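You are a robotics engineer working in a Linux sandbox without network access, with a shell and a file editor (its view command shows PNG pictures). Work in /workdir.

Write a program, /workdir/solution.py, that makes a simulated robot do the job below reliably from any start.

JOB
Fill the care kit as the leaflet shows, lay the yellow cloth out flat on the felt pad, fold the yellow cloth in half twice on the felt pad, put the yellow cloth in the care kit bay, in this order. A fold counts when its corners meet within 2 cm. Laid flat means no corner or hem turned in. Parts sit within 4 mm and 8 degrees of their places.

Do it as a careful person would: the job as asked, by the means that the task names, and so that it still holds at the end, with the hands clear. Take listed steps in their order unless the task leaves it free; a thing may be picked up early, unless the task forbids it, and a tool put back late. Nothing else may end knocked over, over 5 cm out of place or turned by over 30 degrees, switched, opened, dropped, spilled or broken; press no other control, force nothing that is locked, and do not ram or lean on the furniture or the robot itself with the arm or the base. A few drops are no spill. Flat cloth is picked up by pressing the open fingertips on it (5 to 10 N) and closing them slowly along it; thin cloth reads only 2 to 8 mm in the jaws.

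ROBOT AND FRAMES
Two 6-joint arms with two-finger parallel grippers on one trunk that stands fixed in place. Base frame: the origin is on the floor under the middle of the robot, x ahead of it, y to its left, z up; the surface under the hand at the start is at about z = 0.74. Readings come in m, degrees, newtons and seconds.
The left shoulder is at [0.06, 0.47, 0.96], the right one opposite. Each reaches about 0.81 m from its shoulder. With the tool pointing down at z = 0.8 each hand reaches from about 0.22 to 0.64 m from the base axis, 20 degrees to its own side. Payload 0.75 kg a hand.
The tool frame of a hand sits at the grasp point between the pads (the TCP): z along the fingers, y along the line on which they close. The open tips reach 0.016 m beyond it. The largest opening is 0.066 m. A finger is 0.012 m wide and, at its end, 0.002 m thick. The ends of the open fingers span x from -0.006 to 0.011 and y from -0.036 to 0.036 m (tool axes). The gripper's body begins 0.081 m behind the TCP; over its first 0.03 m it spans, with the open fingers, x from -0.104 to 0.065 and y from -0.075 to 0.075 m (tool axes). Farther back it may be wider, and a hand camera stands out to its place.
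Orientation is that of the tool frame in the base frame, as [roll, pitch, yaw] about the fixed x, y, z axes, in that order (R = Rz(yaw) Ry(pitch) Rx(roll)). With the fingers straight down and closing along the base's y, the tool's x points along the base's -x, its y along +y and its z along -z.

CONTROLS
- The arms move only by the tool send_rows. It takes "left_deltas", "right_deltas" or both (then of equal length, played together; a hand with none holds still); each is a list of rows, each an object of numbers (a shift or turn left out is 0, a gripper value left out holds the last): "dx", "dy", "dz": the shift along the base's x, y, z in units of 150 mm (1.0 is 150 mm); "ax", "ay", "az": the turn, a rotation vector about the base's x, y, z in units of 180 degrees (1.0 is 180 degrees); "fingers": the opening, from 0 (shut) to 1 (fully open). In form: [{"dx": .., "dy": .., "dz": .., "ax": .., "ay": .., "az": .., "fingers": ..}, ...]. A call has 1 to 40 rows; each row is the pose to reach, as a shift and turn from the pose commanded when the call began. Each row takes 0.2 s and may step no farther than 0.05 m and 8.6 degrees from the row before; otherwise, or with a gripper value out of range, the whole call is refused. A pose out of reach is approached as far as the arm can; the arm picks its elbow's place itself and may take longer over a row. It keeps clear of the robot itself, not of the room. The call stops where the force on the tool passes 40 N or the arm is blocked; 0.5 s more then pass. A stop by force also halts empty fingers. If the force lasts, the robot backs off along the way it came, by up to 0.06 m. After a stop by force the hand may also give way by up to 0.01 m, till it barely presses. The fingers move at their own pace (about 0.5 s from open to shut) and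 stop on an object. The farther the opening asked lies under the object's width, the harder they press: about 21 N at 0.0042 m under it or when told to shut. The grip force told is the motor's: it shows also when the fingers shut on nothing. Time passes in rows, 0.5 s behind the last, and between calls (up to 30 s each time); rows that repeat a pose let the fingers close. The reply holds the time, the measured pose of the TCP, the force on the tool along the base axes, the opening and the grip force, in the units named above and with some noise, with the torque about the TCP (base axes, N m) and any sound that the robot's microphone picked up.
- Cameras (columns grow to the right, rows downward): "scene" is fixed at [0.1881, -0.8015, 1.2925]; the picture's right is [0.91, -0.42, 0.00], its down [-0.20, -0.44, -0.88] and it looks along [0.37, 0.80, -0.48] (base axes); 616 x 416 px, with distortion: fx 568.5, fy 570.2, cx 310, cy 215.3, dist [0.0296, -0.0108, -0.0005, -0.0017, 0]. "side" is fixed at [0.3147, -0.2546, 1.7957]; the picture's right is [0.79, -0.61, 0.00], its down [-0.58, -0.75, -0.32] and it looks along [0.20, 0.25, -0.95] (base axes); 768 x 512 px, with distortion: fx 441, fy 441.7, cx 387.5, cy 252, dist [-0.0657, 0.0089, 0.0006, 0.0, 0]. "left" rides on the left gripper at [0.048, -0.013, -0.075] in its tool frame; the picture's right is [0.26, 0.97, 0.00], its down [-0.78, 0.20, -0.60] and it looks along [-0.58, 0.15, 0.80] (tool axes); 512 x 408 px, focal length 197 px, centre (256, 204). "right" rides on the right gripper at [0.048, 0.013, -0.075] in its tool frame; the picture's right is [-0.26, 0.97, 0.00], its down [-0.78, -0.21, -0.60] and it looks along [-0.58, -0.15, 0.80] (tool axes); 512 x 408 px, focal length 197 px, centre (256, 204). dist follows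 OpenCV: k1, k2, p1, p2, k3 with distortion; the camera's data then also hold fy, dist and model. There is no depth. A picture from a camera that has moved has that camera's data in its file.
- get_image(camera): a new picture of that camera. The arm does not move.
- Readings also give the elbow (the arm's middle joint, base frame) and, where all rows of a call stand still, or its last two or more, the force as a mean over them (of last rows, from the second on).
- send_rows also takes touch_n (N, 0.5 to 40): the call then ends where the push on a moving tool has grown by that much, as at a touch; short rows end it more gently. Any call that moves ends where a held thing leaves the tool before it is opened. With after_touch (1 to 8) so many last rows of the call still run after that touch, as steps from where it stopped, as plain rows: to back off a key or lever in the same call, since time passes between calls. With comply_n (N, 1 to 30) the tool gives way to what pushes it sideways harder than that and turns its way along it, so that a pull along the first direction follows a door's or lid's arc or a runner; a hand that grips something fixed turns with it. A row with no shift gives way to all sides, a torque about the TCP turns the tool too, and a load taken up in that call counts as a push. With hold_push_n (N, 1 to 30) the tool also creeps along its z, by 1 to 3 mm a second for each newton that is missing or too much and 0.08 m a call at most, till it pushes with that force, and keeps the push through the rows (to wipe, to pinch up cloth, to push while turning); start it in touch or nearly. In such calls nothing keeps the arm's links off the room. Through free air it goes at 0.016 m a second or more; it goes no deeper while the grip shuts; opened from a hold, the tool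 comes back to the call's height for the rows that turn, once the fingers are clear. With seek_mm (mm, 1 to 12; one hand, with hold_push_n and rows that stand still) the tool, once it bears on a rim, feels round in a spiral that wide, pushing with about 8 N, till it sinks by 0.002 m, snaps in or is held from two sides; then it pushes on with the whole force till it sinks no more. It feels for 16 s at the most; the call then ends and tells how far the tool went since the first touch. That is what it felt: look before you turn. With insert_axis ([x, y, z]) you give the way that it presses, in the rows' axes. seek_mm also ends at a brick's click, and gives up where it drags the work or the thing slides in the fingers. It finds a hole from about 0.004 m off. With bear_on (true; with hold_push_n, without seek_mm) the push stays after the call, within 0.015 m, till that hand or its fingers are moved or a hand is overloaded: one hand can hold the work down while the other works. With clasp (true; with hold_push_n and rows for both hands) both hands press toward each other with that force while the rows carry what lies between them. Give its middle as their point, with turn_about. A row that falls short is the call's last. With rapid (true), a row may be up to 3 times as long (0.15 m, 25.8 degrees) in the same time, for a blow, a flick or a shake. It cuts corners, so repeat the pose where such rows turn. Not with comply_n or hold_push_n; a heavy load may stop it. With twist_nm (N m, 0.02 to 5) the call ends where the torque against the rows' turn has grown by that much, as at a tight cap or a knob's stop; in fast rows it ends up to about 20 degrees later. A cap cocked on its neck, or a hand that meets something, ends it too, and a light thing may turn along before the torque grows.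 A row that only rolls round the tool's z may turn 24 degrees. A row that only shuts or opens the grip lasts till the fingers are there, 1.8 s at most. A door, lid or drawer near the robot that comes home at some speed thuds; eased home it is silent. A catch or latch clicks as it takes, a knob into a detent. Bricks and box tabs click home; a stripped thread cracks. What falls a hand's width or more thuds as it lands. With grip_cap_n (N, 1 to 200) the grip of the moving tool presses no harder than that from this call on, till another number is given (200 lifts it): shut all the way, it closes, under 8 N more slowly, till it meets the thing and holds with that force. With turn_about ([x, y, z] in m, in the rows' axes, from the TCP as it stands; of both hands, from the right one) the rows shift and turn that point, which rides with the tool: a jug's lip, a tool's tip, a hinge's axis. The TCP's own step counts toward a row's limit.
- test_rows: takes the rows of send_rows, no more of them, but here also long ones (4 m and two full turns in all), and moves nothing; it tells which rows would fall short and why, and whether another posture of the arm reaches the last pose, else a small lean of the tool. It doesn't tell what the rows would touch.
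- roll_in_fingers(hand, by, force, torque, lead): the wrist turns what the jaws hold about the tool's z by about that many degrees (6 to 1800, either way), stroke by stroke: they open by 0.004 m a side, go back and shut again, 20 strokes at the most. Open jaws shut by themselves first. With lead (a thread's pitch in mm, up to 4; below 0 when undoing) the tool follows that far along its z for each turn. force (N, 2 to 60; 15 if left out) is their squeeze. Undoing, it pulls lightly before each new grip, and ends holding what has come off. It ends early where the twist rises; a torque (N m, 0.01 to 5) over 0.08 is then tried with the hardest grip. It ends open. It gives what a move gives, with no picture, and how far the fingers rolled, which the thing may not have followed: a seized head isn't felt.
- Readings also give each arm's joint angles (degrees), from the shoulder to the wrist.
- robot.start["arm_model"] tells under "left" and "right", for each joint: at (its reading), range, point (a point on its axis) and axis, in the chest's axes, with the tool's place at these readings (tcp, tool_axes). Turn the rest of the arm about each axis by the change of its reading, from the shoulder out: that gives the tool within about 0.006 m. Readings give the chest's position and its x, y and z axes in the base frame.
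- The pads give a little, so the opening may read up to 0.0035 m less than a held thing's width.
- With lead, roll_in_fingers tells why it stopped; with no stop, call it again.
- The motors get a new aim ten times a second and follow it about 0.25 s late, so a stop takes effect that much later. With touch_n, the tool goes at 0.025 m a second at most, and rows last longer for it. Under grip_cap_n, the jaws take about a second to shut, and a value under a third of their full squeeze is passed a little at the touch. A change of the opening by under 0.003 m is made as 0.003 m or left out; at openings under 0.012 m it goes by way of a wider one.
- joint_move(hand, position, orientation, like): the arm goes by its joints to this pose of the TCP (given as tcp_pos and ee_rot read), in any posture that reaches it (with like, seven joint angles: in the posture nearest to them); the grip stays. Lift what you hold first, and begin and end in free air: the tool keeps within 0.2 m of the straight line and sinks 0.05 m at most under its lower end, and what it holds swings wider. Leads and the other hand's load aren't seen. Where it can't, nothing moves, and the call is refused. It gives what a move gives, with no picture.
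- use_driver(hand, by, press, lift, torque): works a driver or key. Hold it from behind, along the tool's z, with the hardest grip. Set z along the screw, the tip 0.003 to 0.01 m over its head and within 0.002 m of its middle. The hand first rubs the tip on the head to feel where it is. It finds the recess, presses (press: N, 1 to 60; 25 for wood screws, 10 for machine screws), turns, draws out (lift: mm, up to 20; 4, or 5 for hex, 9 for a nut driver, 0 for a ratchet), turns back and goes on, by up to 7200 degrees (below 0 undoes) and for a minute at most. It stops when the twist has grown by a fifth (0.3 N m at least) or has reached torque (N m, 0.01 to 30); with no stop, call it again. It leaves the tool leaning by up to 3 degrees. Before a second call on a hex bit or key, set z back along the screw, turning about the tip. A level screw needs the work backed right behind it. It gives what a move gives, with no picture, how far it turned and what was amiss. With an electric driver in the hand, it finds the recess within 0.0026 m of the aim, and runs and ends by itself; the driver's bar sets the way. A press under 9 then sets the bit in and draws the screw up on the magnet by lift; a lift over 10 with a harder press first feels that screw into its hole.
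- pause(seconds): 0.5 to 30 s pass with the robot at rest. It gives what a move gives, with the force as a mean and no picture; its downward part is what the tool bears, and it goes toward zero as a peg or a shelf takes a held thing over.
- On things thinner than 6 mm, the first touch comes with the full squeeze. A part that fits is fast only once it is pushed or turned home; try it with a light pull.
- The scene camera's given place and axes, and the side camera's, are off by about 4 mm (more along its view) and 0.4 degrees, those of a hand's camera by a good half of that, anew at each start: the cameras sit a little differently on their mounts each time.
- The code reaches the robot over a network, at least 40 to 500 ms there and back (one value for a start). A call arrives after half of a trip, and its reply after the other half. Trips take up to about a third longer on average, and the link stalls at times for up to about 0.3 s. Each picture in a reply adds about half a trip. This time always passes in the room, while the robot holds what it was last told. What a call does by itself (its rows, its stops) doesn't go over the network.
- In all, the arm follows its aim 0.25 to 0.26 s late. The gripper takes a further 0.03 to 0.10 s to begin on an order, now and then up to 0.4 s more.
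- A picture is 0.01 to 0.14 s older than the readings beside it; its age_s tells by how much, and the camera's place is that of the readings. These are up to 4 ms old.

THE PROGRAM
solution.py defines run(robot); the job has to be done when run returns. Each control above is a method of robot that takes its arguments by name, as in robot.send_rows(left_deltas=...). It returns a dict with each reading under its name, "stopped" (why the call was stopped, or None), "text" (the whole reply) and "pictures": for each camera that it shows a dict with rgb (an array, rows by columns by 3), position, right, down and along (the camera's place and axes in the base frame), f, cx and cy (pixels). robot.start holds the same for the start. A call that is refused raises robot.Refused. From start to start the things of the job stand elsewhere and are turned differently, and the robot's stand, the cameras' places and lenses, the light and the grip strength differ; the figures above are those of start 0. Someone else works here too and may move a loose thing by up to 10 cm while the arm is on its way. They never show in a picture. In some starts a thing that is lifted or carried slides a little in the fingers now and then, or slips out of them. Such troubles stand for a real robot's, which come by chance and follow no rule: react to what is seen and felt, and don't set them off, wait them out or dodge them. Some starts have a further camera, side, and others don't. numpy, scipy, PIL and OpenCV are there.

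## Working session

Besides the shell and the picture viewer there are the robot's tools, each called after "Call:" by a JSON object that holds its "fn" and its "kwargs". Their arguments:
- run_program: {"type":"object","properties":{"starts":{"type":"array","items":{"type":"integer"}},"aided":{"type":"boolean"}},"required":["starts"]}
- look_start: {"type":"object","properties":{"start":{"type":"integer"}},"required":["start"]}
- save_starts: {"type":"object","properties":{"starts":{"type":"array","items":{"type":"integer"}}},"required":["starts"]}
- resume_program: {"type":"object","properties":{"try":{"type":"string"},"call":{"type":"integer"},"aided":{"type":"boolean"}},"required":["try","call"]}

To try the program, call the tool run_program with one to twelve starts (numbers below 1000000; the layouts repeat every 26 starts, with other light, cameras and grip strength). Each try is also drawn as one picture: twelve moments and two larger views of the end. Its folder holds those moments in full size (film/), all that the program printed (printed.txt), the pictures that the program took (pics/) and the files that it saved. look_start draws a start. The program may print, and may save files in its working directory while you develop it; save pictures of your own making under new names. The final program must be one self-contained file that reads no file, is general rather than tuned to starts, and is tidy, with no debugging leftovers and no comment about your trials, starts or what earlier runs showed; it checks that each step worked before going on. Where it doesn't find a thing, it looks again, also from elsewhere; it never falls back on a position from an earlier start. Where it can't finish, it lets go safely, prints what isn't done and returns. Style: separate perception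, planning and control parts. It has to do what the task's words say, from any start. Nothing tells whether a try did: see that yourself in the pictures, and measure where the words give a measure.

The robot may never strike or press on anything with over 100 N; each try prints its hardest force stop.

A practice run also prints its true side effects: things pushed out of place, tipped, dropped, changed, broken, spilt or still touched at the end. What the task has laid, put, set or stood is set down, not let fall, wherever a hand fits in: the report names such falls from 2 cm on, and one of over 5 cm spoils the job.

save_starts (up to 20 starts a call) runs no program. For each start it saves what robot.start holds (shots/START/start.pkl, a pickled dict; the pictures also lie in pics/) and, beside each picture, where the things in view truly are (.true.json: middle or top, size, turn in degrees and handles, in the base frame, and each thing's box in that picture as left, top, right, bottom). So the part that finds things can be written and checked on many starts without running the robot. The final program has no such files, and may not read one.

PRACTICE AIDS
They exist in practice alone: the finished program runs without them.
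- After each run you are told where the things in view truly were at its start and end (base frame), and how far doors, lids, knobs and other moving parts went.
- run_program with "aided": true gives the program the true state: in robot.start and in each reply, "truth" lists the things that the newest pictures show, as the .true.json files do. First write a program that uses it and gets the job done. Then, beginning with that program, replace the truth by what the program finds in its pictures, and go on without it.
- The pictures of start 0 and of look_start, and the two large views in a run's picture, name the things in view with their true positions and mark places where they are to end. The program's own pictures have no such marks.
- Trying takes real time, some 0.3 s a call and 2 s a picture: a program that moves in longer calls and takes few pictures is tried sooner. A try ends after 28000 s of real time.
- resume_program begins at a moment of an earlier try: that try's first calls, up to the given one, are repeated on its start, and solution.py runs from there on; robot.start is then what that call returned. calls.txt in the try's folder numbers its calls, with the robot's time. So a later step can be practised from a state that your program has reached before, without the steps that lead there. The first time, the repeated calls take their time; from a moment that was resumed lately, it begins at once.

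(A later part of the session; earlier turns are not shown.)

```bash
cd /workdir/dev; cat src/c_sight.py; sed -n 1,65p src/d_zcloth.py; cat src/h_run.py; cat m_all.py; cat m_r.py; cat cz.py
```

```text
# ======================================================================================
# Perception: the cloth's silhouette and its corners
# ======================================================================================

CELL = 0.001
CELLS = np.stack(np.meshgrid(np.arange(0.12, 0.80, CELL), np.arange(-0.45, 0.72, CELL), [TABLE]), -1)[:, :, 0]


def bearing(vector):
    return np.arctan2(vector[1], vector[0])


def fit_line(points):
    """A point of the line through points, its direction from the first to the last, and their largest distance from it."""
    middle = points.mean(0)
    along = np.linalg.svd(points - middle, full_matrices=False)[2][0]
    along *= np.sign(along @ (points[-1] - points[0]))
    return middle, along, np.abs(np.cross(points - middle, along)[:, 2]).max()


@dataclass
class Corner:
    """A corner of the silhouette, with the directions and straight lengths of the two edges that leave it.

    Its flaw is under 1 where it looks like a corner of the cloth that lies open."""

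    point: np.ndarray
    edges: np.ndarray
    lengths: np.ndarray
    angle: float
    flaw: float

    @staticmethod
    def straight(point, inward):
        """A point of an edge, taken as a corner."""
        return Corner(point, np.array([inward, inward]), np.zeros(2), np.pi, np.inf)

    @property
    def inward(self):
        return unit(self.edges.sum(0))


class Cloth:
    """The largest yellow patch in some views, as it lies on the table. `cut` marks where its outline is out of sight."""

    def __init__(self, views, scene):
        cells = scene.ground(CELLS) + UP * 0.002
        total, weight = 0, 1e-6
        for view in views:
            tray = np.zeros_like(view.clear)
            view.paint(tray, scene.things["tray"].pose.apply(TRAY.corners), 1, margin=1)
            yellow = np.where(tray > 0, view.yellowness(np.inf) - 0.28, view.yellowness(150) - 0.22)
            trust = np.minimum(cv2.distanceTransform(view.clear.astype(np.uint8), cv2.DIST_L2, 3) / 20, 1) ** 2
            laid = sample(np.dstack([yellow, trust]), view.project(cells))
            total, weight = total + laid[..., 0] * laid[..., 1], weight + laid[..., 1]
        self.unseen = ndimage.binary_dilation(weight < 1e-3, iterations=3)
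        patch = cv2.morphologyEx((total / weight > 0.001).astype(np.uint8), cv2.MORPH_OPEN, np.ones((3, 3)))
        contours = cv2.findContours(patch, cv2.RETR_EXTERNAL, cv2.CHAIN_APPROX_NONE)[0]
        contour = max(contours, key=cv2.contourArea, default=np.zeros((1, 1, 2), np.int32))
        self.area = (cv2.contourArea(contour) + len(contour) / 2) * CELL ** 2
        self.patch = cv2.drawContours(np.zeros_like(patch), [contour], 0, 1, -1)
        self.found, self.corners = self.area > 0.03 ** 2, []
        if self.found:
            self.middle = cells[self.patch > 0].mean(0)
            self._trace(contour[::-1, 0])
            self.corners = [corner for corner in map(self._corner, self._bends()) if corner]

    def _trace(self, contour):
        """The outline, anticlockwise, in steps of one cell."""
        points = ndimage.gaussian_filter1d(CELLS[contour[:, 1], contour[:, 0]], 1.2, axis=0, mode="wrap")
        way = np.r_[0, np.cumsum(np.linalg.norm(np.diff(points, axis=0), axis=1))]
        steps = np.arange(0, way[-1], CELL)
        self.outline = np.stack([np.interp(steps, way, values) for values in points.T], -1)
        self.cut = np.interp(steps, way, self.unseen[contour[:, 1], contour[:, 0]]) > 0

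    def _bends(self):
        before, after = self.outline - np.roll(self.outline, 14, 0), np.roll(self.outline, -14, 0) - self.outline
        turn = np.arctan2(np.cross(before, after)[:, 2], (before * after).sum(1))
        return np.flatnonzero((turn > 35 * DEG) & (turn == ndimage.maximum_filter1d(turn, 31, mode="wrap")))

    def _corner(self, index):
        arms = [(index + way * np.arange(300)) % len(self.outline) for way in (1, -1)]
        if any(self.cut[arm[:20]].any() for arm in arms):
            return None
        middles, edges, wobbles = map(np.array, zip(*[fit_line(self.outline[arm[6:30]]) for arm in arms]))
        angle = np.arccos(np.clip(edges[0] @ edges[1], -1, 1))
        meeting = middles[0] + edges[0] * np.linalg.lstsq((edges * [[1], [-1]]).T, middles[1] - middles[0], rcond=None)[0][0]
        tip = self.outline[index]
        blunt = np.linalg.norm(self.outline - meeting, axis=1).min()
        lengths = []
        for arm, middle, edge in zip(arms, middles, edges):
            offsets = self.outline[arm[6:]] - middle
            astray = (np.abs(np.cross(offsets, edge)[:, 2]) > 0.003 + 0.12 * np.abs(offsets @ edge)) | self.cut[arm[6:]]
            lengths.append((6 + np.argmax(np.r_[astray, True])) * CELL)
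        flaw = max(abs(angle - np.pi / 2) / (18 * DEG), blunt / 0.005, wobbles.max() / 0.0022)
        return Corner(meeting if blunt < 0.004 else tip, edges, np.array(lengths), angle, flaw)

    def covers(self, point, within):
        """Whether the cloth lies near a point, as far as that can be seen."""
        near = np.linalg.norm((CELLS - point)[..., :2], axis=-1) < within
        return bool(self.patch[near].any() or self.unseen[near].any())

    def depth(self, spot):
        """How far back along its x the outline lies from a pose; infinite where that isn't seen."""
        points = spot.local(self.outline[~self.cut]) if self.found else np.zeros((0, 3))
        return -min(points[np.abs(points[:, 1]) < 0.004, 0], default=-np.inf)

    def corner_near(self, point, within):
        """The least flawed corner near a point, or None."""
        near = [corner for corner in self.corners if np.hypot(*(corner.point - point)[:2]) < within]
        return min(near, key=lambda corner: corner.flaw + np.hypot(*(corner.point - point)[:2]) / within, default=None)

    def tip(self, direction):
        """What sticks out farthest in a direction, as a corner."""
        point = self.outline[np.argmax(np.where(self.cut, -np.inf, self.outline @ direction))]
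        return self.corner_near(point, 0.02) or Corner.straight(point, -direction)

    def squared(self, corner, frame):
        """Where two edges along a frame's axes meet, going by their parts beyond a corner's tip, which may be curled."""
        points, meeting = frame.local(self.outline[~self.cut]), frame.local(corner.point)
        offsets = np.abs(points - meeting)
        for across, along in ((0, 1), (1, 0)):
            edge = (np.abs(offsets[:, along] - 0.043) < 0.018) & (offsets[:, across] < 0.024)
            if edge.sum() > 10:
                meeting[across] = np.median(points[edge, across])
        return frame.apply(meeting)

    def box(self):
        """The least rectangle round it: the pose of its middle, turned by 45 degrees at most, and its sides."""
        centre, _, angle = cv2.minAreaRect(self.outline[:, :2].astype(np.float32))
        pose = upright(*centre, self.middle[2], wrap(angle * DEG, np.pi / 2))
        return pose, np.ptp(pose.local(self.outline), axis=0)[:2]

    def quadrangle(self):
        """Its near right, far right, far left and near left corner."""
        return [self.tip(heading_vector(self.box()[0].yaw + turn * DEG)) for turn in (-135, -45, 45, 135)]

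    def rectangle(self):
        """The points of its quadrangle, squared."""
        return [self.squared(corner, self.box()[0]) for corner in self.quadrangle()]

    def beyond(self, pose, half):
        """How far it sticks out of a rectangle."""
        return (np.abs(pose.local(self.outline)[:, :2]) - half).max()

    def folds(self):
        """How often it is neatly folded in half, the first crease lying across; None if it lies otherwise."""
        corners, sides = self.quadrangle(), self.box()[1] / CLOTH_SIDE
        area = self.area / CLOTH_SIDE ** 2
        LOG("shape", round(area, 3), (sides * 280).round(), [round(1000 * np.linalg.norm(a.point - b.point)) for a, b in zip(corners, corners[1:] + corners)], round(area / sides.prod(), 2), [round(float(corner.flaw), 1) for corner in corners], [TRUE(corner.point) and TRUE(corner.point)[:2] for corner in corners], REL())
        hems = [np.linalg.norm(a.point - b.point) for a, b in zip(corners, np.roll(corners, 1))]
        if area > 0.93 and min(hems) > 0.258 and all(corner.flaw < (2.1 if area > 0.965 else 1.6) for corner in corners):
            return 0
        for folds, nominal in ((1, [0.5, 1]), (2, [0.5, 0.5])):
            if np.abs(sides - nominal).max() < 0.075 and area > 0.83 * sides.prod():
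                return folds
        return None

    def agrees(self, earlier, point):
        """Whether what is seen of the outline around a point lies where it lay."""
        seen = self.outline[~self.cut & (np.linalg.norm(self.outline - point, axis=1) < 0.14)][::4] if self.found else []
        return len(seen) > 10 and np.percentile(cdist(seen, earlier.outline[::4]).min(1), 70) < 0.012


def REL():
    pass


def table_edge(view):
    """How near to the robot the table is seen to reach."""
    bare = sample((view.likelihood("table") > 10) * view.clear, view.project(CELLS))
    wide = np.flatnonzero((bare > 0.5).sum(0) * CELL > 0.2)
    return CELLS[0, wide[0], 0] if len(wide) else np.inf


# ======================================================================================
# Planning: postures for hands that work on the cloth, and lanes to lay it down in
# ======================================================================================

INSET = 0.036       # how far along its two hems a corner is held
PINCH_GAP = 0.042
BITES = {1: 0.021, 2: 0.038, 4: 0.038}      # how far inside their edge so many layers are scooped up
LAYER = 0.0008      # the thickness of a layer under a fingertip


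def nip(tip, inward, dip=0.0):
    """The pose of a pinched spot of the cloth. Its x points into the cloth, and dips by an angle."""
    return Pose(rot_z(inward) @ rot_y(dip), np.array(tip, float))


def tip_of(pose):
    return pose.apply(TIPS)


def pinch_spot(corner, scene):
    depth = INSET * np.sqrt(2) if corner.angle < 130 * DEG else 0.022
    return nip(scene.ground(corner.point + corner.inward * depth), bearing(corner.inward))


def pinch_stroke(corner, scene):
    """The spots at which a pinch begins and ends. At a corner the hand goes inward as it shuts, not to pull on the hems."""
    spot = pinch_spot(corner, scene)
    return spot.shifted(-corner.inward * PINCH_GAP / 2 * (corner.angle < 130 * DEG)), spot


def farthest(kin, spots):
    return max(spots, key=lambda spot: np.linalg.norm(spot.p - kin.shoulder))


def pinch_cost(arm, corner, scene):
    """How awkward it is for an arm to pinch a corner; infinite where it can't, or the fingers have no room."""
    stroke, things = pinch_stroke(corner, scene), scene.others("pad")
    fingers = stroke[1].apply(list(itertools.product((-0.03, 0.01), (-0.033, 0.033), [0.01])))
    costs = pinch_options(arm.kin, farthest(arm.kin, stroke), things)[1]
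    return min(costs, default=np.inf) if room(fingers, things).min() > 0.002 else np.inf


def tip_options(kin, tip, R, costs, things, near=None, turn=0.0):
    """The best postures that bring the fingertips to a point in one of many rotations, and their costs.

    They are near to a given posture, and leave room for a later turn about the vertical."""
    postures, span = kin.postures(R, tip - R @ TIPS)
    postures = postures[:, 0]
    roll = np.maximum(np.abs(postures[:, 5]), np.abs(postures[:, 5] - kin.side * turn))
    costs = costs + (np.maximum(0, span - 0.58) / 0.012) ** 2 + (postures[:, 3] / (60 * DEG)) ** 2
    costs += (np.maximum(0, 25 * DEG - postures[:, 4]) / (10 * DEG)) ** 2 + (roll / (110 * DEG)) ** 4
    if near is not None:
        costs += (((postures - near)[:, 3:] / (50 * DEG)) ** 2).sum(1)
    usable = np.flatnonzero(kin.within_limits(postures) & (span < 0.598) & (postures[:, 4] > 6 * DEG) & (postures[:, 0] < 73.5 * DEG))
    ranks = np.unique(np.geomspace(1, 4000, 600).astype(int)) - 1
    best = usable[np.argsort(costs[usable])[ranks[ranks < len(usable)]]]
    _, joints, R, tcp = kin.chain(postures[best])
    body = room(BODY_POINTS @ R.swapaxes(-1, -2) + tcp[:, None], things).min(1)
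    forearm = room(np.linspace(joints[:, 2], joints[:, 3], 8, axis=1), things).min(1) - FOREARM_RADIUS
    space = np.minimum(body, forearm)
    costs = costs[best] + (np.maximum(0, 0.02 - space) / 0.006) ** 2
    return postures[best][space > 0.005], costs[space > 0.005]



# ======================================================================================
# The job as a whole
# ======================================================================================


def run(robot):
    job = Job(robot)
    kit, cloth = KitWork(job), ClothWork(job)
    try:
        job.survey()
        kit.fill()
        cloth.finish()
        kit.fill()
    except Mishap as mishap:
        print(f"Given up: {mishap}.")
    for arm in job.arms:
        with suppress(Mishap):
            job.park(arm)
    undone = [f"the {part.name} is not in its pocket" for part in kit.missing]
    undone += ["the cloth does not lie folded twice in the bay"] * (not cloth.stowed)
    print("Not done: " + "; ".join(undone) + "." if undone else "Done.")
import sys; sys.path.insert(0,'/workdir/dev')
import cz
from cz import *
STATE['real']=1560
FULL=(52,54,60,70,73)
def body(J,W,r):
    K=J.K=KitWork(J); full=START in FULL
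    J.survey() if full else quick_survey(J)
    LOG('survey done',r.last['clock'],r.n)
    try:
        if full: K.fill(); cz.parts_report(); LOG('FILLED',J.clock,[p.name for p in K.missing])
        W.finish()
        if full: K.fill()
        for a in J.arms: J.park(a)
    finally:
        print('missing',full and [p.name for p in K.missing],'stage',W.stage,W.stowed); r.get_image(camera='scene'); cz.parts_report()
run=main(body)
import sys; sys.path.insert(0,'/workdir/dev')
from cz import *
STATE['real']=400
def body(J,W,r):
    c=W.look(W.around,.3); c.folds()
    rect=c.rectangle(); c.rectangle=lambda: rect[::-1]
    W.fold_again(c); r.tag='x'
    c=W.look(W.around,.3); c.folds()
run=main(body,[('113_start65',170),('113_start58',248),('113_start57',350)])
"""cloth pipeline helpers (development only)"""
import sys; sys.path.insert(0,'/workdir/dev')
import lib
from lib import *
from rec import *
import traceback,ck,time,os
START=int(os.getcwd().split('start')[-1]) if 'start' in os.getcwd() else -1
STATE={}
def truth():
    r=STATE['r']; t=r.truth.get('yellow cloth')
    return t
def corners(): return np.array(truth()['own_corners'])
def SHOW(c,views,size=300,half=.21):
    r=STATE['r']; v=views[-1]
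    m=c.middle if c.found else v.on_level(np.array([256,115.]),FELT)
    g=np.stack(np.meshgrid(np.linspace(m[1]+half,m[1]-half,size),np.linspace(m[0]+half,m[0]-half,size)),-1)[...,::-1]; g=np.dstack([g,np.full((size,size),FELT)])
    im=np.clip(sample(v.rgb,v.project(g))*.85,0,255).astype(np.uint8).copy()
    px=lambda p:tuple(np.round([(m[1]+half-p[1])/2/half*(size-1),(m[0]+half-p[0])/2/half*(size-1)]).astype(int).tolist())
    if c.found:
        for p in c.outline[c.cut][::4]: cv2.circle(im,px(p),0,(255,0,255),-1)
        for k in c.corners:
            if k.flaw<2.5: cv2.putText(im,f'{k.flaw:.1f}',px(k.point-k.inward*.02+[-.005,.015,0]),0,.4,(0,255,0) if k.flaw<1 else (255,255,255),1)
    t=truth()
    if t:
        for k in corners(): cv2.circle(im,px(k),2,(255,0,0),-1)
    cv2.putText(im,f"{r.n} {r.tag} {c.area/.0784:.2f} {t and t['lies_open']}",(2,12),0,.42,(255,60,60),1)
    cv2.imwrite(f'show_{r.n:04d}.png',im[...,::-1])
lib.SHOW=SHOW
def TRUE(p):
    if not truth(): return None
    d=p-corners(); d=d[np.argmin(np.linalg.norm(d,axis=1))]; return (d*1000).round().astype(int).tolist()
lib.TRUE=TRUE
def wrapped(cls,name):
    f=getattr(cls,name)
    def g(s,*a,**k):
        r=STATE['r']; r.tag=name; lib.LOG(f'[{r.n}] t={r.last["clock"]:.0f} {name}'); return f(s,*a,**k)
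    setattr(cls,name,g)
for n in 'lower_hem take_lowest take_apex take_neighbour lay_flat slide fold_once fold_again put_down stow'.split():
    if hasattr(ClothWork,n): wrapped(ClothWork,n)
def main(body,run=None,n=None):
    def run_(robot):
        r=STATE['r']=Rec(robot)
        if isinstance(run,list): J=ck.load(r,*ck.find(robot.start,run))
        elif run: J=ck.load(r,run,n)
        else: J=Job(r)
        if not hasattr(J,'W'): J.W=ClothWork(J)
        STATE['J']=J
        try: body(J,J.W,r)
        except TimeUp: print('time up')
        except Exception: print(traceback.format_exc()[-500:])
        ck.save(J,r); r.done()
    return run_
def quick_survey(J):
    tray = J.find_landmark("tray", J.right, [(0.53, -0.08), (0.5, 0.1), (0.55, -0.3)])
    for view in ((0.28, 60, 0), (0.30, -50, 20), (0.33, 0, 40)): J.look_at(J.right, tray, *view)
    for view in ((0.32, 0, 15), (0.30, -40, 35)): J.look_at(J.left, tray, *view)
    pad = J.find_landmark("pad", J.left, [(0.55, tray[1] + 0.32), (0.55, 0.4), (0.5, 0.15)])
    views=[J.look_at(J.left, pad, *view) for view in ((0.30, 60, 0), (0.30, -60, 10), (0.33, 20, 30))]
    J.scene.find("leaflet", views)
def spread(groups=None):
    K=corners(); D=cdist(K,K); return np.sort(D[np.triu_indices(4,1)]*1000).round().astype(int).tolist()
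def rel():
    K=corners(); return ((K-K[0])*1000).round().astype(int).tolist(), round(float(K[0,2]),3), spread()
lib.REL=lambda: truth() and (truth()["lies_open"],*rel()[::2])
def close(J,W,r,tag,at,d=.2):
    r.tag=tag; W.view(J.left,np.array(at),d)
class TimeUp(Exception): pass
def late(extra=0):
    if time.time()-STATE['r'].t0>STATE.get('real',1500)+extra: LOG('TIME',lib.REL()); raise TimeUp()
_step=ClothWork.step
def step(s):
    ck.save(s.job,STATE['r']); late(0 if s.stage is None else STATE.get('grace',100)); _step(s)
    if s.stowed: LOG('DONE',s.job.clock,lib.REL())
ClothWork.step=step
_lay=ClothWork.lay
def lay(s,*a):
    late(); return _lay(s,*a)
ClothWork.lay=lay
def snap():
    r=STATE['r']; t=r.tag; r.tag='snap'; r.get_image(camera='scene'); r.tag=t
    if truth(): LOG('  snap',[(tip_of(a.pose)*1000).round().tolist() for a in STATE['J'].arms],(corners()*1000).round().astype(int).tolist(),r.last['left_finger_gap'],r.last['right_finger_gap'])
lib.SNAP=snap
_st=Pinches.stretch
def _stretch(s,*a):
    v=_st(s,*a); lib.LOG('  span',round(v,3)); return v
Pinches.stretch=_stretch
def in_tray(name):
    r=STATE['r']; t=r.truth.get(name); T=r.truth.get('care kit tray')
    if not t or not T: return None
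    p=[p for p in PARTS if p.name==name][0]; d=upright(*T['centre'][:2],TABLE,(T['yaw']+90)*DEG).local([*t['centre'][:2],t['foot_top_z'][0]])-p.seat.p
    return (d*1000).round().astype(int).tolist(),t['tilt'],round(float(wrap((t['yaw']-T['yaw']-90)*DEG-p.turn,p.symmetry)/DEG)) if p.symmetry else 0
lib.PEEK=lambda arm,part: LOG('  true',in_tray(part.name))
def parts_report(): LOG('PARTS',[in_tray(p.name) for p in PARTS])
_at=KitWork.attempt
def _attempt(s,action,*a):
    r=STATE['r']; r.tag=a[0].name if a else action.__name__
    late(100)
    LOG(f'[{r.n}] t={r.last["clock"]:.0f} {r.tag}'); _at(s,action,*a)
KitWork.attempt=_attempt
def pic(arm):
    r=STATE['r']; t=r.tag; r.tag='snap'; r.get_image(camera=arm.hand); r.tag=t
    if truth(): LOG('  pic',(tip_of(arm.pose)*1000).round().tolist(),(corners()*1000).round().astype(int).tolist(),arm.gap)
lib.PIC=pic
```

```bash
cd /workdir/dev; cat src/f_job.py
```

```text
# ======================================================================================
# The job: getting about, and the survey
# ======================================================================================


class Job:
    """The two arms and the scene, shared by the work on the parts and on the cloth."""

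    def __init__(self, robot):
        self.link = Link(robot)
        self.calibration = Calibration(("left", "right"), Scene.LANDMARKS)
        self.left, self.right = self.arms = [Arm(self.link, hand, self.calibration) for hand in ("left", "right")]
        self.scene = Scene(self.link, self.calibration)
        self.parked = set()

    @property
    def clock(self):
        return self.link.readings["clock"]

    def other(self, arm):
        return self.left if arm is self.right else self.right

    def obstacles(self, arm):
        return self.scene.others() + [Limb(self.other(arm))]

    def travel(self, arm, posture):
        """Swings an arm to a posture. The other one makes way if it has to, and can."""
        other = self.other(arm)
        if other.gap > 0.02 and clearance(arm.kin, np.linspace(arm.posture, posture, 12)[3:], OPENING, [Limb(other)]).min() < 0.01:
            self.park(other)
        self.parked.discard(arm)
        for stop in route(arm.kin, arm.posture, posture, self.obstacles(arm), arm.held):
            arm.swing(stop)

    def park(self, arm):
        if arm not in self.parked:
            pose = Pose(tool_rotation(0, 15 * DEG), np.array([0.38, arm.kin.shoulder[1], 1.0]))
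            for stop in route(arm.kin, arm.posture, arm.posture_for(pose, Kinematics.EASY), self.obstacles(arm), arm.held):
                arm.swing(stop)
            self.parked.add(arm)

    def look_at(self, arm, target, distance, turn=0, lean=5, alone=True):
        if alone:
            self.park(self.other(arm))
        posture = viewpoint(arm, np.array(target), distance, turn * DEG, lean * DEG, self.obstacles(arm))
        if posture is None:
            raise Mishap("there is no place to look from")
        self.travel(arm, posture)
        if arm.gap < OPENING - 0.002 and not arm.held:
            arm.grip(OPENING)
        return self.look(arm)

    def look(self, arm):
        """A view past what the hand holds."""
        view = self.scene.look(arm)
        for part in arm.load:
            view.paint(view.clear, part.pose.apply(part.shape.corners), 0, margin=4)
        return view

    def find_landmark(self, name, arm, targets):
        for turn, target in itertools.product((0, 40), targets):
            if self.scene.find_landmark(name, arm, self.look_at(arm, [*target, TABLE], 0.38, turn)):
                return self.scene.things[name].pose.p
        raise Mishap(f"the {name} is not found")

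    def find_tray(self):
        """Makes sure of the tray's place, and looks for it if it is no longer there."""
        known = self.scene.things.get("tray")
        if not known or not self.look_at(self.right, known.pose.p, 0.34).registered["tray"]:
            targets = [known.pose.p[:2]] if known else []
            tray = self.find_landmark("tray", self.right, targets + [(0.53, -0.08), (0.5, 0.1), (0.55, -0.3)])
            self.look_at(self.right, tray, 0.28, 60, 0)
        return self.scene.things["tray"].pose.p

    def survey(self):
        """Finds the tray, the pad and the leaflet, and calibrates each arm by views of them from unlike postures."""
        self.find_tray()
        for arm, *view in ((self.right, 0.30, -50, 20), (self.right, 0.33, 0, 40), (self.left, 0.32, 0, 15), (self.left, 0.30, -40, 35)):
            if self.look_at(arm, self.scene.things["tray"].pose.p, *view).registered["tray"] is False:
                self.find_tray()
        y = self.scene.things["tray"].pose.p[1]
        pad = self.find_landmark("pad", self.left, [(0.55, y + 0.32), (0.55, 0.4), (0.5, 0.15)])
        views = [self.look_at(self.left, pad, *view) for view in ((0.30, 60, 0), (0.30, -60, 10), (0.33, 20, 30))]
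        self.scene.find("leaflet", views + [self.look_at(self.right, [0.66, pad[1] - 0.3, TABLE], 0.33, 10, 20)])


# ======================================================================================
# The job: the parts
# ======================================================================================


class KitWork:
    """Brings the parts into their pockets, by one step at a time that the state of things asks for."""

    def __init__(self, job):
        self.job, self.scene, self.arms = job, job.scene, job.arms
        self.unsure = True              # whether things may have moved since they were looked for
        self.missed = set()             # the parts that have once not been where they were seen
        self.strays = set()             # the parts that no longer stand as they were put out
        self.pulled = np.zeros(3)       # how far the tray has been drawn in
        self.grasp = self.nominal = self.relay = None
        self.deliveries = 0

    @property
    def tray(self):
        return self.scene.things["tray"].pose

    @property
    def missing(self):
        return [part for part in PARTS if part.name not in self.scene.riders]

    @property
    def loose(self):
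        return self.scene.others("tray", *self.scene.riders)

    @property
    def holder(self):
        return next((arm for arm in self.arms if arm.held), None)

    def fill(self):
        """Takes the parts in the leaflet's order. One that can't be brought in is tried again after the others."""
        for _ in range(3):
            for part in self.missing:
                for turn in range(24):
                    if part not in self.missing or (turn > 14 and not self.holder):
                        break
                    self.attempt(self.step, part)
                if self.holder:
                    raise Mishap(f"the {part.name} can't be put down")
            for _ in range(3):
                if np.linalg.norm(self.pulled) > 0.04:
                    self.attempt(self.push_tray_back)
            self.attempt(self.inspect)
            if not self.missing:
                break

    def attempt(self, action, *arguments):
        try:
            action(*arguments)
        except Mishap as mishap:
            LOG("MISHAP", mishap)
            self.unsure = True
            for arm in self.arms:
                if arm.lost:
                    arm.held = None
                    LOG("  lost at", arm.pose.p.round(3))
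                with suppress(Mishap):
                    if lowest(arm.pose, arm.held) < CLEAR_HEIGHT - 0.01:
                        arm.rise()

    def step(self, part):
        if self.unsure:
            self.look_around(part)
        elif self.holder:
            self.deliver(part)
        elif part.name not in self.scene.things:
            raise Mishap(f"the {part.name} is not found")
        elif (shift := plan_tray_shift(self.arms, self.missing, self.tray, self.loose)).any():
            self.shift_tray(shift)
        else:
            self.pick(part)

    # ---- looking

    def look_around(self, wanted):
        """Finds the tray and the loose things anew. A wanted part that isn't where the parts were put out is sought all over."""
        job, scene = self.job, self.scene
        x, y, _ = job.find_tray()
        views = [job.look_at(job.right, [x + ahead, y + aside, TABLE], 0.30, turn)
                 for ahead, aside, turn in ((-0.07, -0.2, 0), (0.1, -0.15, 50), (0.15, -0.22, 0), (0.18, -0.04, 0))]
        parts = [part for part in self.missing if not (self.holder and part is wanted)]
        for part in parts:
            scene.things.pop(part.name, None)
        tidy = [part for part in parts if part.name not in self.strays]
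        sticks = [part for part in tidy if part.swatch]
        if scene.find("stick block", views) and sticks:
            block = scene.things["stick block"].middle
            scene.find_sticks(sticks, [job.look_at(job.right, block, 0.2, 0, 0), job.look_at(job.right, block, 0.2, 70, 0)])
        scene.find_apart([part.name for part in tidy if not part.swatch], views)
        for part in parts:
            if part.name not in scene.things:
                scene.find(part.name, views, fallen=True)
        for arm, ahead, aside in ((job.right, 0, 0), (job.right, -0.2, -0.05), (job.right, -0.05, -0.38), (job.right, 0.2, 0),
                                  (job.left, -0.1, 0.2), (job.left, 0.1, 0.3)):
            if wanted in parts and wanted.name not in scene.things:
                scene.find(wanted.name, [job.look_at(arm, [x + ahead, y + aside, TABLE], 0.28, turn) for turn in (0, 50)], fallen=True)
        self.unsure = False

    def look_down(self, arm):
        """Makes sure, before a hand goes down, that the things in sight have not been moved."""
        view = self.job.look(arm)
        names = [name for name, thing in self.scene.things.items()
                 if name not in ("pad", "leaflet") and self.scene.from_tray(thing.middle) > 0]
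        moved = [name for name in names if self.scene.misses(view, name)] + ["tray"] * (view.registered["tray"] is False)
        if moved:
            raise Mishap(f"the {moved[0]} is no longer where it was")

    def inspect(self):
        """Looks, from two sides if need be, whether the parts stand in their pockets. One that doesn't is missing again."""
        self.job.find_tray()
        doubtful = list(self.scene.riders)
        for turn in (0, 50):
            if doubtful:
                view = self.job.look_at(self.job.right, self.tray.apply([0.09, 0, TRAY_HEIGHT]), 0.22, turn, 15)
                doubtful = [name for name in doubtful if not self.scene.stands(name, view)]
        for name in doubtful:
            LOG("  NOT SEATED", name)
            del self.scene.riders[name]
            self.strays.add(name)

    def check_hold(self, arm, afresh=False):
        if arm.lost:
            raise Mishap("the part has slipped out of the fingers")
        arm.held = self.scene.fit_held(arm, self.scene.look(arm), afresh)

    # ---- carrying

    def approach(self, arm, pose, near):
        self.job.park(self.job.other(arm))
        self.job.travel(arm, arm.posture_for(aloft(arm, pose), near))
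        self.look_down(arm)

    def pick(self, part):
        planned = self.scene.things[part.name].pose
        plan = plan_carry(self.arms, part, planned, self.tray @ part.seat, self.scene.others(part.name))
        if plan is None:
            raise Mishap(f"no way is found to take the {part.name} to its pocket")
        (grasp, self.relay), self.deliveries = plan, 0
        LOG("pick", part.name, grasp.arm.hand, *grasp.hold[1:], round(grasp.cost, 1), self.relay and self.relay.p.round(2))
        arm, self.grasp, self.nominal = grasp.arm, grasp, grasp.tool.inverse() @ planned
        hover = hover_pose(arm.kin, grasp, self.scene.others())
        arm.grip(grasp.gap)
        self.approach(arm, hover, grasp.posture)
        arm.glide(hover)
        if not self.scene.refine(part.name, self.scene.look(arm)):
            (self.strays if part.name in self.missed else self.missed).add(part.name)
            raise Mishap(f"the {part.name} is no longer where it was")
        tool = self.scene.things[part.name].pose @ self.nominal.inverse()
        arm.glide(tool.raised(0.02), tool, pace=0.015)
        arm.settle(tool, PADS, tolerance=0.0008, tries=2)
        arm.grip(0)
        LOG(f"  gripped {arm.gap * 1000:.1f} of {grasp.width * 1000:.1f}")
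        if abs(arm.gap - grasp.width + 0.0015) > 0.003:
            arm.grip(grasp.gap)
            raise Mishap(f"the {part.name} is not in the fingers")
        turn, shift = tool.step_to(arm.pose).reshape(2, 3) @ tool.R
        arm.held = Thing(part.shape, Pose(rot_exp(turn * [1, 1, 0]), shift * [1, 0, 1]).inverse() @ self.nominal)
        del self.scene.things[part.name]
        self.strays.add(part.name)
        arm.rise()
        self.check_hold(arm, afresh=True)

    def deliver(self, part):
        """Puts the held part in its pocket; else, or if that has failed before, it is stood on the table."""
        things, self.deliveries = self.scene.others(), self.deliveries + 1
        if self.relay:
            place = self.deliveries == 1 and plan_place(self.grasp, part, [self.relay], things, PICK_SPARE)
        elif place := self.deliveries < 3 and plan_place(self.grasp, part, [self.tray @ part.seat], things, PLACE_SPARE):
            return self.insert(part, place)
        place = place or plan_place(self.grasp, part, free_spots([self.holder], part, things, 6), things, PICK_SPARE)
        if not place:
            raise Mishap(f"there is no room to put the {part.name} down")
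        self.stand(part, place)

    def stand(self, part, grasp):
        arm, spot = grasp.arm, grasp.tool @ self.nominal
        LOG("  stand", spot.p.round(3))
        self.approach(arm, spot @ arm.held.pose.inverse(), grasp.posture)
        self.check_hold(arm)
        tool = spot @ arm.held.pose.inverse()
        arm.glide(tool.raised(0.02), tool.raised(0.008))
        arm.glide(tool.raised(-0.002), pace=0.004)
        self.let_go(arm, grasp)
        self.scene.put(part.name, spot)

    def let_go(self, arm, grasp):
        if arm.lost:
            raise Mishap("the part has slipped out of the fingers")
        arm.grip(grasp.gap)
        arm.held = None
        arm.rise()

    def insert(self, part, grasp):
        """Feels for the pocket by light touches round where it is seen, and lowers the part to its floor."""
        arm, depth = grasp.arm, TRAY_HEIGHT - part.pocket.bottom
        seat = self.tray.inverse() @ grasp.tool @ self.nominal

        def tool(height, aside=0.0):
            return (self.tray @ seat).shifted(UP * (depth + height) + aside) @ arm.held.pose.inverse()

        def sunk():
            return TABLE + TRAY_HEIGHT - arm.load[0].pose.p[2]

        self.approach(arm, tool(0), grasp.posture)
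        self.check_hold(arm)
        for touches in (range(4), range(4, 10), range(10, 16)):
            arm.glide(tool(0.02))
            self.check_hold(arm)
            for touch in touches:
                aside = 0.0008 * np.sqrt(touch) * heading_vector(2.4 * touch)
                arm.glide(tool(0.004, aside), pace=0.01)
                arm.settle(tool(0.003, aside), arm.held.pose.p)
                before = self.foot(arm, seat); touch or PEEK(arm, part)
                arm.glide(tool(-0.005, aside), pace=0.004)
                LOG("  touch", touch, before[:2], self.foot(arm, seat)[:2], round(sunk() * 1000, 1))
                if sunk() > 0.002:
                    arm.glide(tool(-depth - 0.0005), pace=0.004)
                    LOG("  floor", self.foot(arm, seat))
                if sunk() > max(0.006, depth - 0.006) or arm.lost:
                    return self.leave_in_tray(part, grasp, seat)
        raise Mishap(f"the {part.name} doesn't go into its pocket")

    def leave_in_tray(self, part, grasp, seat):
        self.job.calibration.loosen("tray", [0.2 * DEG, 0.0007, 0.0007])
        grasp.arm.grip(grasp.gap)
        grasp.arm.held = None
        grasp.arm.rise()
        self.scene.riders[part.name] = seat
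        if not self.scene.stands(part.name, self.scene.look(grasp.arm)):
            self.inspect()

    def foot(self, arm, seat):
        return ((self.tray.local((arm.pose @ arm.held.pose).p) - seat.p) * 1000).round(1)

    # ---- sliding the tray

    def push_tray_back(self):
        self.job.find_tray()
        shift = unit(self.pulled) * 0.015 - self.pulled
        if tray_can_slide(self.tray, shift, self.loose):
            self.shift_tray(shift)

    def shift_tray(self, shift):
        """Takes the tray by its near wall, in line with its middle, and slides it."""
        before, things = self.tray, self.scene.others("tray", "pad")
        way = before.R.T @ shift
        wall = nip([-0.146, np.clip(-0.16 * way[1] / way[0], -0.055, 0.055), TRAY_HEIGHT / 2], 0)
        ends = [before @ wall, (before @ wall).shifted(shift)]
        options = [(cost, arm, posture) for arm in self.arms
                   for posture, cost in zip(*scoop_options(arm.kin, farthest(arm.kin, ends), things, 0, skews=[0]))]
        if not options:
            raise Mishap("the tray is out of reach")
        _, arm, posture = min(options, key=lambda option: option[0])
        LOG("shift", shift.round(3), arm.hand, (posture / DEG).round())
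        R = arm.kin.forward(posture).R
        arm.grip(0.035)
        self.approach(arm, Pose(R, ends[0].p - R @ TIPS), posture)
        tool = Pose(R, (self.tray @ wall).p - R @ TIPS)
        arm.glide(tool.raised(0.025), tool, pace=0.015)
        arm.settle(tool, TIPS, tolerance=0.001, tries=2)
        try:
            arm.grip(0)
            LOG("  wall", arm.gap)
            if not 0.003 < arm.gap < 0.011:
                raise Mishap("the tray is not in the fingers")
            arm.glide(tool.shifted(shift), pace=0.006)
        finally:
            arm.grip(0.03)
        arm.rise()
        self.job.calibration.place("tray", before.shifted(shift))
        self.job.find_tray()
        self.pulled += self.tray.p - before.p
        LOG("  moved", ((self.tray.p - before.p) * 1000).round(), round((self.tray.yaw - before.yaw) / DEG, 1))


def PEEK(arm, part):
    pass
```

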